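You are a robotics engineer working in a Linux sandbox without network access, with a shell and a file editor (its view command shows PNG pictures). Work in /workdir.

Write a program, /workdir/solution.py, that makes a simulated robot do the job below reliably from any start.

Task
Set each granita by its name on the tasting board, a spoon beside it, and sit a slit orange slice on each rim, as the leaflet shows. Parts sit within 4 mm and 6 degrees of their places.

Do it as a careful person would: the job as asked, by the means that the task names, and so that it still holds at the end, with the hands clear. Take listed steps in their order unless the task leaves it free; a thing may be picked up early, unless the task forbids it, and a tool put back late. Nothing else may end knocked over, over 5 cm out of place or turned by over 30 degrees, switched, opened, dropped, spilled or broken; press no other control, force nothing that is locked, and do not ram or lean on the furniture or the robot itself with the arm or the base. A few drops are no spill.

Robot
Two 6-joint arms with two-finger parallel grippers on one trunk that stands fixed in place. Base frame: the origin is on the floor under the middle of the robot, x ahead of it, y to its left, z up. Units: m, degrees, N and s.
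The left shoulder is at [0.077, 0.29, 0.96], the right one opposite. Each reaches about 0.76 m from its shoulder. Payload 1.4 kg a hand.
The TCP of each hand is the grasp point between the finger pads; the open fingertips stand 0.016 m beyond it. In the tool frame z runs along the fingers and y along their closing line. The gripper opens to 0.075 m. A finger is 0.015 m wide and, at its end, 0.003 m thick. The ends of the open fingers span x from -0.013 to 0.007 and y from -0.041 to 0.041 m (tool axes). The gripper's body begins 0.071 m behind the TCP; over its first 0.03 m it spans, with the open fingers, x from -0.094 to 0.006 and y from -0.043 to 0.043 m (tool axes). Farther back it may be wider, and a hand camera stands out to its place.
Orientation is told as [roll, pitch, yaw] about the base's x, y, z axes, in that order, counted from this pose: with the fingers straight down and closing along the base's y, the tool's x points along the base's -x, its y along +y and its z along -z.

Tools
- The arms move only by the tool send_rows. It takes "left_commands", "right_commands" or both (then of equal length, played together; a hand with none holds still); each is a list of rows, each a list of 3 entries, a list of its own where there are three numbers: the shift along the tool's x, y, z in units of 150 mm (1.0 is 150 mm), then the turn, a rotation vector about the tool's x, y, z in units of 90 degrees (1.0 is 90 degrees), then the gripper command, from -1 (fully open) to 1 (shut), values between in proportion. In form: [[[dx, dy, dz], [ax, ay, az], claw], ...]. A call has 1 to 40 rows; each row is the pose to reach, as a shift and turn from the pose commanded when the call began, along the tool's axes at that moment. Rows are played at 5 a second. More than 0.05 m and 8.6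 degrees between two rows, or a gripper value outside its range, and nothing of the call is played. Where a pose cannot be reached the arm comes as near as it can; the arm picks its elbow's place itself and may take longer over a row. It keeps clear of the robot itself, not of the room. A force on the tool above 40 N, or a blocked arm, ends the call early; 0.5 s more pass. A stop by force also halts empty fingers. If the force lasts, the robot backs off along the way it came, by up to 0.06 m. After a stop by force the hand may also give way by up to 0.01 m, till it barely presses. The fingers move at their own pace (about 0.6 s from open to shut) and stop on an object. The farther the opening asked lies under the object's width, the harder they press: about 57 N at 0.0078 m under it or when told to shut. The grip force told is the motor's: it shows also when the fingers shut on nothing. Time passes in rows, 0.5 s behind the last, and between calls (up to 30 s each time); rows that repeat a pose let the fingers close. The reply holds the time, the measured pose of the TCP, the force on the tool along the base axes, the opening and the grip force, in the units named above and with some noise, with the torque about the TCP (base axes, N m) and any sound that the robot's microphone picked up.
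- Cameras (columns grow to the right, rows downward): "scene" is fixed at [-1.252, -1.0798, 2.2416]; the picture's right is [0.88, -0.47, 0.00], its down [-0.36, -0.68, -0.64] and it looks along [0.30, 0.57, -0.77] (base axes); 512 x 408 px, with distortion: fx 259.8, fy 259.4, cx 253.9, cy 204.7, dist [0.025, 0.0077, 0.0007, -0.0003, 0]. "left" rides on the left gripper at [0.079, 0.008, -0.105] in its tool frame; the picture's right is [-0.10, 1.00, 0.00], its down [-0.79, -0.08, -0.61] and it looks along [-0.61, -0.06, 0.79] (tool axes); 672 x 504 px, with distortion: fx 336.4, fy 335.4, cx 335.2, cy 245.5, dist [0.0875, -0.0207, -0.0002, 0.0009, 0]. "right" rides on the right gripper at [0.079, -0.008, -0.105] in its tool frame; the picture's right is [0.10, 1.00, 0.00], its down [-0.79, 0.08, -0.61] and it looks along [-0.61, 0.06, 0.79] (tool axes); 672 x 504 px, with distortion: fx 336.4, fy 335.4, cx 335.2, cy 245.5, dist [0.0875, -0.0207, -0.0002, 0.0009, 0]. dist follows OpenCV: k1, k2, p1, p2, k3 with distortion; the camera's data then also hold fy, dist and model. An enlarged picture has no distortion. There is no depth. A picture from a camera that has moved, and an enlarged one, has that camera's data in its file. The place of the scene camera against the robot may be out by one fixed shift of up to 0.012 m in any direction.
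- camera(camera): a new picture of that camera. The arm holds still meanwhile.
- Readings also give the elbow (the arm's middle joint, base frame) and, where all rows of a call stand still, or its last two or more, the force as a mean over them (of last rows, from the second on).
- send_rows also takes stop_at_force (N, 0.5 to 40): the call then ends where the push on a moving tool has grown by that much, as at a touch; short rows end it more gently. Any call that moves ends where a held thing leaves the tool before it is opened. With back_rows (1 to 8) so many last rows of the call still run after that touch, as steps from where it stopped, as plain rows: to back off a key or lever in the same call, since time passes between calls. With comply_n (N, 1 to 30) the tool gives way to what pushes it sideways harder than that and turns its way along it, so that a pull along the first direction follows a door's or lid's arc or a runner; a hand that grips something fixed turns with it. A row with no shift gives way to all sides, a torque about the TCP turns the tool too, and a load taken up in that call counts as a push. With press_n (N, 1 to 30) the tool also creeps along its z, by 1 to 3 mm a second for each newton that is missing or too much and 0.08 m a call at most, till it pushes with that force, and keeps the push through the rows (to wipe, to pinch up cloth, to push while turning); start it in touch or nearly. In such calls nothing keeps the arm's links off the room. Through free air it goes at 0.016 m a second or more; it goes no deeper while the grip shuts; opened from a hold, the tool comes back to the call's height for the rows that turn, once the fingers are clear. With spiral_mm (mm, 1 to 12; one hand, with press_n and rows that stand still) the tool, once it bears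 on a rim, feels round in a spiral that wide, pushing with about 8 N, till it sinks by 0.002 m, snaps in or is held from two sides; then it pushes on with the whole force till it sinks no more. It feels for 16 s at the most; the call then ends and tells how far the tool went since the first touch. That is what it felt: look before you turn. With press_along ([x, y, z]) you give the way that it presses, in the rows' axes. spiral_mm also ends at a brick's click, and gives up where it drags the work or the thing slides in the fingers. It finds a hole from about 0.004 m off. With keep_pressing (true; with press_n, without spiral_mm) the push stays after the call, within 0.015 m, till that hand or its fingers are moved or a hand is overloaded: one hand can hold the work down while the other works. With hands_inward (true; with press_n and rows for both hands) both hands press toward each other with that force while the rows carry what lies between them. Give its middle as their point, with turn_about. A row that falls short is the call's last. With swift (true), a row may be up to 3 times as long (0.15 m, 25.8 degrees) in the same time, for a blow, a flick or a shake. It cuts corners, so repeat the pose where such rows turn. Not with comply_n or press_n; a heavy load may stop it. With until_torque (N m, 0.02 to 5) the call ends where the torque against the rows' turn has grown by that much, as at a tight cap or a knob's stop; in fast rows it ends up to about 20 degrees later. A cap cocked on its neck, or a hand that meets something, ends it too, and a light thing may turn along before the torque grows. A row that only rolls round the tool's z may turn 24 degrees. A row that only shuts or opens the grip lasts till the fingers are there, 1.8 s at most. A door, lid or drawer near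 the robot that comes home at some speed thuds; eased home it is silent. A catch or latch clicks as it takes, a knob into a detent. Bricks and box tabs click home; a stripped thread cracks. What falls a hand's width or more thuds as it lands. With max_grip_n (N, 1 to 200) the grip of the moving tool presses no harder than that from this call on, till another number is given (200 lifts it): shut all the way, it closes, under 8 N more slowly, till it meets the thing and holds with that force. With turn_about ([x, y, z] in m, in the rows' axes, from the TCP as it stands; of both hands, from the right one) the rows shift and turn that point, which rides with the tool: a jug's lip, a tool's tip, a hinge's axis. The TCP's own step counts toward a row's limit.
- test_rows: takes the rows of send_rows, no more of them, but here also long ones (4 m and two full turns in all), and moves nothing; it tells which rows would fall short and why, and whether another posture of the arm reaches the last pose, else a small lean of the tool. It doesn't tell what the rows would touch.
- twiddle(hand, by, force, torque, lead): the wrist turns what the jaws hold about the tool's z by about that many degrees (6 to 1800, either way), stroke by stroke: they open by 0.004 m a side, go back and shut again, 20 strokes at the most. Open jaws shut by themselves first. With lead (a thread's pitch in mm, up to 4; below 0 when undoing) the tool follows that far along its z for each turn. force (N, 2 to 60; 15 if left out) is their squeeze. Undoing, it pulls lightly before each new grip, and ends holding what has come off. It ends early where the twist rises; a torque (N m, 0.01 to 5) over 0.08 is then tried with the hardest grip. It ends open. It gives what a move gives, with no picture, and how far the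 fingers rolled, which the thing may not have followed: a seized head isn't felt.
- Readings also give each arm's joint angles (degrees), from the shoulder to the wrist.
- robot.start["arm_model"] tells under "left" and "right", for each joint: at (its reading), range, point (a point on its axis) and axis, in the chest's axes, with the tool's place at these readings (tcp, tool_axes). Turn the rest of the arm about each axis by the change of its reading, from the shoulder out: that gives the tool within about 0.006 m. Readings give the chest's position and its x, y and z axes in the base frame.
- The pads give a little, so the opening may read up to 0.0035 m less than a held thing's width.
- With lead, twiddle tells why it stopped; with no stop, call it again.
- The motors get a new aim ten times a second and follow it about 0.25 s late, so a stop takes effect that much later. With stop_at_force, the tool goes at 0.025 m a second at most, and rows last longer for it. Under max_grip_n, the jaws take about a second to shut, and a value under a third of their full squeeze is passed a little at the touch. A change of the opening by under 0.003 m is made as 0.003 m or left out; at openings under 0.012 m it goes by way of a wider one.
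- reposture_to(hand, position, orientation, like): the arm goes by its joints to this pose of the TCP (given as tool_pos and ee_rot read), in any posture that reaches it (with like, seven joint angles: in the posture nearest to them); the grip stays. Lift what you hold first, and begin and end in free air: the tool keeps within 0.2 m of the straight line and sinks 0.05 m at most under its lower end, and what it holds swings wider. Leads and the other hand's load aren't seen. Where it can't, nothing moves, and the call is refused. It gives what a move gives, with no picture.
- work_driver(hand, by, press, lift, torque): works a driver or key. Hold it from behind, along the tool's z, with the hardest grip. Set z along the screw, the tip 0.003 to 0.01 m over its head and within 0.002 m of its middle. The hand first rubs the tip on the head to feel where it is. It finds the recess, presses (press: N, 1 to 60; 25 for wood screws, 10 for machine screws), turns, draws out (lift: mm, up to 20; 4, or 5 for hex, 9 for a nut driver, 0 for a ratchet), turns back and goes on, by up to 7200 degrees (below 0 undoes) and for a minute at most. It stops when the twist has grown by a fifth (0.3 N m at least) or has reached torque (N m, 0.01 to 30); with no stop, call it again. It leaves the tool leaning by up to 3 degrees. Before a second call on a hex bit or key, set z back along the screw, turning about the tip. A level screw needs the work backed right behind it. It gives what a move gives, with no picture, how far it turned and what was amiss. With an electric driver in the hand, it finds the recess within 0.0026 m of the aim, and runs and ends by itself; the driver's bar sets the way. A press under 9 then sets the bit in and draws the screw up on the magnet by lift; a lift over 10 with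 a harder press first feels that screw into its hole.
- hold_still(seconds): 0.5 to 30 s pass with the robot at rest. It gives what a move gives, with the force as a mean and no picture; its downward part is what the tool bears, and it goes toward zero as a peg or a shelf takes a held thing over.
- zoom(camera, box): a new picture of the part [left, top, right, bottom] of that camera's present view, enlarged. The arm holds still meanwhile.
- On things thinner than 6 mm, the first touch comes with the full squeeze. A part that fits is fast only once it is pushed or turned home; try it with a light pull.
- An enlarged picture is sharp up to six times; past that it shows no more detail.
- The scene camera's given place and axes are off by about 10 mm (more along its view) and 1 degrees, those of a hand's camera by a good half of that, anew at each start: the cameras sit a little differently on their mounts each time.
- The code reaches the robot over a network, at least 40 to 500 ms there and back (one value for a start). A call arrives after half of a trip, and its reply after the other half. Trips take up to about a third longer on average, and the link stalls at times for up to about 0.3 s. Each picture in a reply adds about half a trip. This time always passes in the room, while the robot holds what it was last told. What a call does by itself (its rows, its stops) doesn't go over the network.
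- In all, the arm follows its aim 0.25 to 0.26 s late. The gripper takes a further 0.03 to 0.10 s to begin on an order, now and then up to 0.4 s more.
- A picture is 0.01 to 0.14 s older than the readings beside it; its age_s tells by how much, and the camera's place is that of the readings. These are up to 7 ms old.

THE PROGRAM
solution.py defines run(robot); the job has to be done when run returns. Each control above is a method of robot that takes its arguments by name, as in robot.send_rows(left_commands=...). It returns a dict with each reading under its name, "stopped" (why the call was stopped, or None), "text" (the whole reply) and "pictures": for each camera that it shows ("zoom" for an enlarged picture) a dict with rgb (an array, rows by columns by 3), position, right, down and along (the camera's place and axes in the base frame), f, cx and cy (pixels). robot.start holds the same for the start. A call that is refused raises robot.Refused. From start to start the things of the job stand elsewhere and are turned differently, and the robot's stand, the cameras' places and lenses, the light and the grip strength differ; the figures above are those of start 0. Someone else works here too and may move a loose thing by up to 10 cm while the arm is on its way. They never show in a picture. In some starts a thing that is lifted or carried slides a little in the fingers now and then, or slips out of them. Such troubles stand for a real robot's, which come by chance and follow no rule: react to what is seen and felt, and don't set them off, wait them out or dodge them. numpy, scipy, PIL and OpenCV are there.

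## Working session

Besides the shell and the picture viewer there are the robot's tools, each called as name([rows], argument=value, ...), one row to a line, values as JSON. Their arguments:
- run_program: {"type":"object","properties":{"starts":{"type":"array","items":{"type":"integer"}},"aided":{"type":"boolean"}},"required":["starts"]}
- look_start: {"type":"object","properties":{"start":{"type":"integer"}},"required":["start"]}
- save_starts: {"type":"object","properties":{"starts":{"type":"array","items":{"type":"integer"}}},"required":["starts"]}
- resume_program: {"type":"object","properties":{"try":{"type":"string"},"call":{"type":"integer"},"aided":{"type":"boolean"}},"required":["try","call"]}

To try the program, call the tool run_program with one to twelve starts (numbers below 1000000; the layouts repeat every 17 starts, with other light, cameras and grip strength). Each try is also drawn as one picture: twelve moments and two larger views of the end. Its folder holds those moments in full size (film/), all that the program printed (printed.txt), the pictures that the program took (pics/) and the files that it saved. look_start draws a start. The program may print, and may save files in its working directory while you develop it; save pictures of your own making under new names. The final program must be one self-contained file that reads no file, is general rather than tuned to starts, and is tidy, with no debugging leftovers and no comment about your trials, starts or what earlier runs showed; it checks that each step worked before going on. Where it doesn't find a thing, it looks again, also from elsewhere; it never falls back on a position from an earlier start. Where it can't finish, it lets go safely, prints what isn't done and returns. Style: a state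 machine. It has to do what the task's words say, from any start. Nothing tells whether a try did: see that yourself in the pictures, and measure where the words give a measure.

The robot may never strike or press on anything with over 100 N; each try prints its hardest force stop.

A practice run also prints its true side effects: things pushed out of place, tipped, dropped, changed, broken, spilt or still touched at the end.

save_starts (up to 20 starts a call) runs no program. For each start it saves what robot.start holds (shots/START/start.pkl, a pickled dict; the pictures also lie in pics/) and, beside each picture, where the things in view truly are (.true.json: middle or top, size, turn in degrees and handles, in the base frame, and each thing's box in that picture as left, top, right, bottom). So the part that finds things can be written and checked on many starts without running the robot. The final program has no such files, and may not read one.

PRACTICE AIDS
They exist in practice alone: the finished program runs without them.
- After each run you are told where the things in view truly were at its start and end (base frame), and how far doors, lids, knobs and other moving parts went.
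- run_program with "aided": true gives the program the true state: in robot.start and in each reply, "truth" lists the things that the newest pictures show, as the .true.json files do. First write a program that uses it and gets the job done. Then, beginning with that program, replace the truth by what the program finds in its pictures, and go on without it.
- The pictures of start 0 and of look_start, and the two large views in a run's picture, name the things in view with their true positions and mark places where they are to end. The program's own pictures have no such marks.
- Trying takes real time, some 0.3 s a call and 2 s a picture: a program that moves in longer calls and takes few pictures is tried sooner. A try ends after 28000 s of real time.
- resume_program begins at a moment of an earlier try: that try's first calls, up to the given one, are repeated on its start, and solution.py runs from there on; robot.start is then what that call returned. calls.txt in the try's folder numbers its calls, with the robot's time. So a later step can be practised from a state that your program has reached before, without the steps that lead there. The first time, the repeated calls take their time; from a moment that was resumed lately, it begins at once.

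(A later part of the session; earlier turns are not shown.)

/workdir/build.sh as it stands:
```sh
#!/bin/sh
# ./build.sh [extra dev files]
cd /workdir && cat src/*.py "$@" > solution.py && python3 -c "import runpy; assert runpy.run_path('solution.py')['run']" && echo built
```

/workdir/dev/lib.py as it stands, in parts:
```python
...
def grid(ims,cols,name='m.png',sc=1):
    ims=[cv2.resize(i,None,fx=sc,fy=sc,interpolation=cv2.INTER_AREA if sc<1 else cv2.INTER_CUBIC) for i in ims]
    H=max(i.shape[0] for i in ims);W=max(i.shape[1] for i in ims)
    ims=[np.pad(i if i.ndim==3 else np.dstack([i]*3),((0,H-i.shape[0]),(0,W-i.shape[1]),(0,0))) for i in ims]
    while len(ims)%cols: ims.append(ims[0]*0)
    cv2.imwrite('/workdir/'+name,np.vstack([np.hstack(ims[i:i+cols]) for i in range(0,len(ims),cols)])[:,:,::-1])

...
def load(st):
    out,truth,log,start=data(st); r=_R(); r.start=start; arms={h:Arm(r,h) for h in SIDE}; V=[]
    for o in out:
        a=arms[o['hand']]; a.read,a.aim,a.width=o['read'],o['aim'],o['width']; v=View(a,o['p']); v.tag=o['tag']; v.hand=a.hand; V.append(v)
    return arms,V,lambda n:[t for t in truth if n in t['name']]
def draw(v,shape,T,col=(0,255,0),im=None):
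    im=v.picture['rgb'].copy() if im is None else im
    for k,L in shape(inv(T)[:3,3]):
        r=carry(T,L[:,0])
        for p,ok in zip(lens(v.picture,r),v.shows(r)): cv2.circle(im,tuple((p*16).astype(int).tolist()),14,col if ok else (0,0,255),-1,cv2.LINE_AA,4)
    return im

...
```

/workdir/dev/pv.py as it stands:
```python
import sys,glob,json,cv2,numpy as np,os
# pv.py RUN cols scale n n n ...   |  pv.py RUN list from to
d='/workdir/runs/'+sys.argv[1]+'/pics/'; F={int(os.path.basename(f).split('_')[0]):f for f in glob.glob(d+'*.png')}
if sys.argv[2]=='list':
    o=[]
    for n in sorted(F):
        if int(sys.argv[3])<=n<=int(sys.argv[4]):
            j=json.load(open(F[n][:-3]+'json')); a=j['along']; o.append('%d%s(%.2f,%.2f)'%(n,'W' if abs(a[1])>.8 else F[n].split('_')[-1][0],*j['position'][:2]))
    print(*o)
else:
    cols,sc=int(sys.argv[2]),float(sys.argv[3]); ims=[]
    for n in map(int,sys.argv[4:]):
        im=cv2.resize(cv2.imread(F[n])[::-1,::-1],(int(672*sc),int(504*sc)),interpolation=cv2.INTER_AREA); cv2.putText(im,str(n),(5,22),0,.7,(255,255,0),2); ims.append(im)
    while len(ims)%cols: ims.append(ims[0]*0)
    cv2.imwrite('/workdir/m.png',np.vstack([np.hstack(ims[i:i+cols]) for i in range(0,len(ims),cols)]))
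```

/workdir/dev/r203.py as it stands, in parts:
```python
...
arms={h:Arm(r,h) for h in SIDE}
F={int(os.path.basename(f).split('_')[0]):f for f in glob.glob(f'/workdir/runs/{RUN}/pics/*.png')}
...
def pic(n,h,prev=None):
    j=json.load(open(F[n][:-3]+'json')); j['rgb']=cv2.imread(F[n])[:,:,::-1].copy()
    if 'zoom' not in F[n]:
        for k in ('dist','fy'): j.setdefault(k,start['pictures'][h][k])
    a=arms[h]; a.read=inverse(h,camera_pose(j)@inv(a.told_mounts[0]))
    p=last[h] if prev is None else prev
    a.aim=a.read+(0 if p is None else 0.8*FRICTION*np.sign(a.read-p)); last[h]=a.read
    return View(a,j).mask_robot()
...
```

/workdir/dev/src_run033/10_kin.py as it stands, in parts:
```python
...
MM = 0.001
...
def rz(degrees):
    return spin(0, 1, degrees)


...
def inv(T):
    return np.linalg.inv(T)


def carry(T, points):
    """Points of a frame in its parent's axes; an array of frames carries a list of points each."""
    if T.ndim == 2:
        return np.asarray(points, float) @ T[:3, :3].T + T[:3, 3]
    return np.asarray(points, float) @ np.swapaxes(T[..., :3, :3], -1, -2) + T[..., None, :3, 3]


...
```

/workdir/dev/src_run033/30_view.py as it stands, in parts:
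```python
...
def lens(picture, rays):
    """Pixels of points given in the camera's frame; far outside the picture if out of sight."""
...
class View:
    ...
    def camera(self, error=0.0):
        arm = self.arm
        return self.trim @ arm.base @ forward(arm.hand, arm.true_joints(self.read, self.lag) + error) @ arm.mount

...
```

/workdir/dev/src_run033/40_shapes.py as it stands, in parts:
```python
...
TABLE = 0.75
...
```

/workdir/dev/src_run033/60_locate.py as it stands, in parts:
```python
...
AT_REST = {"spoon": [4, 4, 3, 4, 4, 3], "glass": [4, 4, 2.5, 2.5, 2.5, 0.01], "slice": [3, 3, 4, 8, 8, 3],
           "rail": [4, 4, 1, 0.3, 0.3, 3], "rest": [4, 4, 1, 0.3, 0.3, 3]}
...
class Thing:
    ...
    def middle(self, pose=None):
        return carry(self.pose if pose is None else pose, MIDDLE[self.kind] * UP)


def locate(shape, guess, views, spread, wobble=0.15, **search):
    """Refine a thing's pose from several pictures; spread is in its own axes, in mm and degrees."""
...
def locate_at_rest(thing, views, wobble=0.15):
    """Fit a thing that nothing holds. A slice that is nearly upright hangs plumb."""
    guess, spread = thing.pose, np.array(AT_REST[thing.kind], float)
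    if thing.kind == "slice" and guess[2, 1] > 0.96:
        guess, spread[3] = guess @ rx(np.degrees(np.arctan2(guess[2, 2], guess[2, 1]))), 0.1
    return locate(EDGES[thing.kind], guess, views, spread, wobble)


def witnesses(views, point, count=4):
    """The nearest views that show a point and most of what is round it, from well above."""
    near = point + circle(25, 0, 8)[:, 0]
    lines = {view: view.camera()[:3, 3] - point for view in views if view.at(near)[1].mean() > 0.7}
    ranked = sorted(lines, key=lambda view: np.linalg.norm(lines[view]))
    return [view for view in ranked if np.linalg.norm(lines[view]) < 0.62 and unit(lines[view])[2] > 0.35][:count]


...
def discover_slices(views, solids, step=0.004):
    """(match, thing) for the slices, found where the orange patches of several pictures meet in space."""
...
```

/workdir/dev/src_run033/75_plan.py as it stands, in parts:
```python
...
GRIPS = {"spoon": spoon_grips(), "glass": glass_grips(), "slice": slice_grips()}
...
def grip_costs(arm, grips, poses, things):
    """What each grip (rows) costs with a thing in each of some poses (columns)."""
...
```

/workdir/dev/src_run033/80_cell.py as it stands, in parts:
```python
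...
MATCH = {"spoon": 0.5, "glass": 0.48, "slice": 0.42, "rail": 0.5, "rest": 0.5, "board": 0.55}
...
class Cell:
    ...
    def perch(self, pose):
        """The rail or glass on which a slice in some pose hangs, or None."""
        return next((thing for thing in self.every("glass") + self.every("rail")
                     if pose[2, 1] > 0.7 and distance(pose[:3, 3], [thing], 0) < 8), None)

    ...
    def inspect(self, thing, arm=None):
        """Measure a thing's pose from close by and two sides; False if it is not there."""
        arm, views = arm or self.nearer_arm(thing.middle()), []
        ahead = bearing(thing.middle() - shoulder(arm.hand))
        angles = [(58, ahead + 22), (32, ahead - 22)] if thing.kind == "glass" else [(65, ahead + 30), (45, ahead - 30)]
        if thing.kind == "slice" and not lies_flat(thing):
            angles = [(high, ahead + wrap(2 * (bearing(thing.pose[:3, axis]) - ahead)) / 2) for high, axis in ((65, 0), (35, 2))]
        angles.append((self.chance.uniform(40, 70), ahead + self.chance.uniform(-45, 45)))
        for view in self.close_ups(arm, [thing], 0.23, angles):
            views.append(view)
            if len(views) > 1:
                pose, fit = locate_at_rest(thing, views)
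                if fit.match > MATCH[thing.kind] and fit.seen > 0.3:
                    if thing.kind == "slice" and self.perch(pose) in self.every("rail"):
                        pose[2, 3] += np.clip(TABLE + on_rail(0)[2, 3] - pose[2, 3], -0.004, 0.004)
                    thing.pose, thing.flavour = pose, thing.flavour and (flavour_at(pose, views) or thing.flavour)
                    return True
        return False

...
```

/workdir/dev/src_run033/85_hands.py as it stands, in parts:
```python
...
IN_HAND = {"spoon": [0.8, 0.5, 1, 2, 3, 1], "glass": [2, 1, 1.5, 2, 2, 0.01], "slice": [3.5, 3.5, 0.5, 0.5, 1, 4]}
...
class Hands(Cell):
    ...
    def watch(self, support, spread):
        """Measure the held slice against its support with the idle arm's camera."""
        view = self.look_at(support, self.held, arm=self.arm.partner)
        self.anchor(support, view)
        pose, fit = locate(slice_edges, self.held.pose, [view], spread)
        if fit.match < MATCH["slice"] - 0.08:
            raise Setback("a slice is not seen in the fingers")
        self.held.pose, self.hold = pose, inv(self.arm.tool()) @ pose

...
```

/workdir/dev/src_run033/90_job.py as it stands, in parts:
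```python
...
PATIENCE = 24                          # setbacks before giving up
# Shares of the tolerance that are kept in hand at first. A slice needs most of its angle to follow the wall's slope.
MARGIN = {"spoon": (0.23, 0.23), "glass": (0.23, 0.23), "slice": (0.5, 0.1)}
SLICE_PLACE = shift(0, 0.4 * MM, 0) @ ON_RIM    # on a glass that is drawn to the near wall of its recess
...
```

```bash
cd /workdir && cat dev/ed.py; python3 - <<'E'
exec(open('/workdir/dev/ed.py').read())
import glob
def sub(f,a,b):
    f=glob.glob(f'/workdir/src/{f}*')[0]; s=open(f).read(); assert s.count(a)==1,(f,a,s.count(a)); open(f,'w').write(s.replace(a,b))
sub('90','''# Shares of the tolerance that are kept in hand at first. A slice needs most of its angle to follow the wall's slope.
MARGIN = {"spoon": (0.23, 0.23), "glass": (0.23, 0.23), "slice": (0.5, 0.1)}''',
'''# Shares of the tolerance that are kept in hand at first. A glass that leans has its foot on the recess's edge,
# whereas a slice needs most of its angle to follow the wall's slope.
MARGIN = {"spoon": (0.23, 0.23), "glass": (0.23, 0.68), "slice": (0.5, 0.1)}''')
sub('85','''        pose, fit = locate(slice_edges, self.held.pose, [view], spread)
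        if fit.match < MATCH["slice"] - 0.08:''','''        pose, fit = locate(slice_edges, self.held.pose, [view], spread)
        if fit.match < MATCH["slice"] + 0.1:
            pose, fit = best_fit([(pose, fit), locate(slice_edges, self.held.pose, [view], np.multiply(IN_HAND["slice"], 2))])
        if fit.match < MATCH["slice"] - 0.08:''')
sub('60','''def witnesses(''','''def best_fit(results):
    return max(results, key=lambda result: result[1].match)


def locate_fallen(slice_, views):
    """Fit a slice that hangs on nothing, so that its slit may point any way."""
    return best_fit(locate(slice_edges, slice_.pose @ rz(roll), views, AT_REST["slice"][:5] + [10]) for roll in range(0, 360, 24))


def witnesses(''')
sub('80','''                pose, fit = locate_at_rest(thing, views)
                if fit.match > MATCH[thing.kind] and fit.seen > 0.3:''','''                fallen = thing.kind == "slice" and not self.perch(thing.pose)
                pose, fit = (locate_fallen if fallen else locate_at_rest)(thing, views)
                if fit.match > MATCH[thing.kind] and fit.seen > 0.3:''')
E
cat > dev/r203d.py <<'E'
__name__='x'; exec(open('/workdir/dev/r203.py').read())
cal,B=pickle.load(open('/workdir/dev/c203.pkl','rb'))
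for h,a in arms.items(): a.__dict__.update(cal[h]); a.width=.016
S=[pic(n,'left' if 'left' in F[n] else 'right') for n in sorted(F) if 703<=n<=744]
found=discover_slices(S,[Thing('board',B)])
for m,t in found[:5]: print(round(m,2),t.pose[:3,3]/MM,t.pose[2,:3])
t=[t for m,t in found if t.pose[2,3]<TABLE+.024][0]
V=[pic(898,'right'),pic(900,'right')]
t0=time.time()
for roll in range(0,360,24):
    p,f=locate(slice_edges,t.pose@rz(roll),V,AT_REST['slice'][:5]+[10]); print(roll,round(f.match,2),f.x[:6])
p,f=locate_fallen(t,V); print(time.time()-t0,p[:3,3]/MM,p[2,:3])
ims=[np.ascontiguousarray(draw(v,slice_edges,inv(v.camera())@p)[::-1,::-1]) for v in V]
print('grips',[grip_costs(a,GRIPS['slice'],p@GRIPS['slice'].turns,[Thing('board',B),Thing('robot',np.eye(4))]).min(axis=1) for a in arms.values()])
# a slice on the rail, should the rail be unknown
V=[pic(833,'left'),pic(836,'left')]
t=min([t for m,t in found[:5]],key=lambda t:np.linalg.norm(lens(V[0].picture,carry(inv(V[0].camera()),t.middle()))-[336,252]))
for roll in range(0,360,24):
    p,f=locate(slice_edges,t.pose@rz(roll),V,AT_REST['slice'][:5]+[10]); print(roll,round(f.match,2),f.x[:6])
p,f=locate_fallen(t,V); print(p[:3,3]/MM,p[2,:3])
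ims+=[np.ascontiguousarray(draw(v,slice_edges,inv(v.camera())@p)[::-1,::-1]) for v in V]
grid([i[100:400,180:500] for i in ims],4)
E
python3 dev/r203d.py
```

```text
def sub(f,a,b):
    s=open(f).read(); assert s.count(a)==1,(f,a,s.count(a)); open(f,'w').write(s.replace(a,b))
def between(f,a,b,new):
    s=open(f).read(); i=s.index(a); j=s.index(b,i) if b else len(s); open(f,'w').write(s[:i]+new+s[j:])
0.74 [474.36 102.39 782.66] [0. 1. 0.]
0.7 [488.92  69.32 783.13] [0.01 1.   0.  ]
0.68 [430.07   3.84 771.87] [-0.  1.  0.]
0.68 [652.52 168.94 844.41] [-0.06  1.    0.01]
0.42 [562.51 163.66 750.78] [-0.02  0.96  0.29]
0 0.63 [-1.11 -3.84 -0.76  0.69 -2.11 -1.86]
24 0.64 [-2.64 -3.14 -0.73 -0.76 -2.08 -7.23]
48 0.64 [-3.77 -1.9  -0.69 -1.8  -1.21 -9.04]
72 0.63 [-4.16 -0.13 -0.7  -2.48 -0.11  3.15]
96 0.63 [-3.82  1.56 -0.69 -2.24  0.9   4.59]
120 0.64 [-2.9   3.11 -0.67 -1.69  1.74 16.86]
144 0.65 [-1.4   3.94 -0.65 -1.19  2.12 -1.74]
168 0.63 [ 0.29  4.03 -0.73  0.52  2.42 -0.15]
192 0.65 [ 1.9   3.9  -0.86  1.45  2.02  6.51]
216 0.66 [ 3.35  2.91 -0.9   2.05  1.42  1.48]
240 0.72 [ 4.03  1.12 -0.66  1.75  0.3   4.38]
264 0.72 [  4.13  -0.61  -0.67   1.85  -0.06 -19.1 ]
288 0.64 [ 3.25 -2.44 -0.53  1.37 -1.27  5.94]
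312 0.65 [ 2.11 -3.66 -0.63  1.12 -1.76 -4.13]
336 0.65 [ 0.63 -4.13 -0.75  0.57 -2.27  4.99]
0.470670223236084 [428.82   3.94 767.83] [-0.9  -0.44  0.01]
grips [array([inf, inf, inf, inf, inf, inf, inf, inf, inf, inf, inf, inf, inf, inf, inf, inf, inf, inf, inf, inf, inf, inf, inf]), array([inf, inf, inf, inf, inf, inf, inf, inf, inf, inf, inf, inf, inf, inf, inf, inf, inf, inf, inf, inf, inf, inf, inf])]
0 0.74 [-0.51  0.09  3.12 -0.41 -0.72 -0.97]
24 0.74 [ -0.43   0.26   3.11  -0.69  -0.67 -24.38]
48 0.62 [-0.29  0.46  3.09 -0.73 -0.21  4.77]
72 0.62 [ 0.03  0.66  3.17 -0.8   0.12 10.46]
96 0.61 [ 0.24  0.45  3.16 -0.5   0.35  0.43]
120 0.62 [ 0.38  0.58  3.   -0.22  0.51 11.5 ]
144 0.62 [0.53 0.41 3.02 0.04 0.66 4.33]
168 0.66 [ 0.56  0.14  3.04  0.23  0.73 -0.43]
192 0.64 [ 0.5  -0.24  3.14  0.02  0.51 -8.91]
216 0.63 [  0.31  -0.4    3.18   0.14   0.48 -22.63]
240 0.61 [ 0.13 -0.6   3.12  0.42  0.23 -4.24]
264 0.62 [-0.09 -0.51  3.07  1.21  0.02  1.11]
288 0.64 [-0.38 -0.41  3.16  1.03 -0.38  9.63]
312 0.63 [-0.49 -0.21  3.02  1.55 -0.8   1.37]
336 0.73 [-0.52 -0.11  3.12 -0.21 -0.76 22.46]
[488.1   72.38 783.22] [-0.01  1.    0.01]
```

View /workdir/m.png

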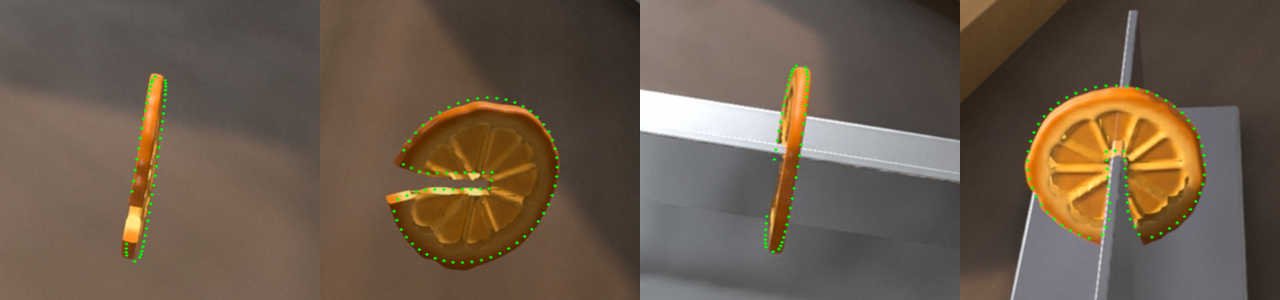

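```bash
cd /workdir && ./build.sh && (OMP_NUM_THREADS=1 timeout 400 python3 dev/fake.py 3 2>&1 | tail -5) ; ls runs/033_start204 runs/033_start204/film; for s in 204 205; do n=$(wc -l < runs/033_start$s/calls.txt); python3 dev/pv.py 033_start$s list $((n-10)) 9999; done
```

```text
built
The tasting board is set.
3 sp0l/48 sp3r/41 sp1r/47 spbr/11 sp2r/41 glbr/35 gl2r/55 gl0l/54 slow7 gl3r/60 slow3 gl1l/64 sl0l29/63 [3,29,0.36] >l75 sl1l34/63 [7,29,0.36] >r70 sl2r59/63 [27,29,0.36] >r75 sl3r44/63 [42,15,0.36] >r70 calls 578 rows 5977 pics 211 73s
runs/033_start204:
calls.txt
film
film.png
pics
printed.txt
solution.py

runs/033_start204/film:
00_0s.png
01_54s.png
02_110s.png
03_185s.png
04_327s.png
05_511s.png
06_706s.png
07_929s.png
08_1145s.png
09_1420s.png
10_1755s.png
11_2074s.png
856z(0.62,0.25) 859z(0.46,0.12) 863z(0.50,0.10) 874z(0.62,0.25) 877z(0.46,0.12) 881z(0.50,0.10) 896z(0.62,0.26) 899z(0.46,0.12) 901l(0.49,0.05) 902z(0.49,0.05) 904l(0.49,0.13) 905z(0.49,0.13) 907l(0.49,-0.07) 908z(0.49,-0.07) 910l(0.49,0.02) 911z(0.49,0.02) 914r(0.47,-0.20) 915z(0.47,-0.20) 917r(0.47,-0.10) 918z(0.47,-0.10) 922r(0.49,-0.31) 923z(0.49,-0.31) 925r(0.48,-0.22) 926z(0.48,-0.22)
730z(0.26,-0.07) 735z(0.48,-0.08) 746z(0.40,-0.31) 748z(0.25,0.02) 751z(0.25,0.02) 753z(0.25,0.01) 755z(0.25,0.01) 762z(0.40,-0.29) 765z(0.36,-0.09) 768r(0.50,-0.01) 769z(0.50,-0.01) 771r(0.50,-0.01) 772z(0.50,-0.01) 774r(0.42,-0.09) 775z(0.42,-0.09) 777r(0.47,-0.04) 778z(0.47,-0.04) 780r(0.33,-0.17) 781z(0.33,-0.17) 783r(0.39,-0.12) 784z(0.39,-0.12) 786r(0.25,-0.25) 787z(0.25,-0.25) 789r(0.31,-0.20) 790z(0.31,-0.20) 793z(0.32,-0.37) 796z(0.28,-0.17)
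```

```bash
cd /workdir && python3 dev/pv.py 033_start204 4 .52 902 908 915 923 && cp m.png /tmp/a.png && python3 dev/pv.py 033_start205 4 .52 769 778 784 790 && python3 -c "
import cv2,numpy as np
cv2.imwrite('m.png',np.vstack([cv2.imread('/tmp/a.png'),cv2.imread('m.png')]))"
```

```text
(no output)
```

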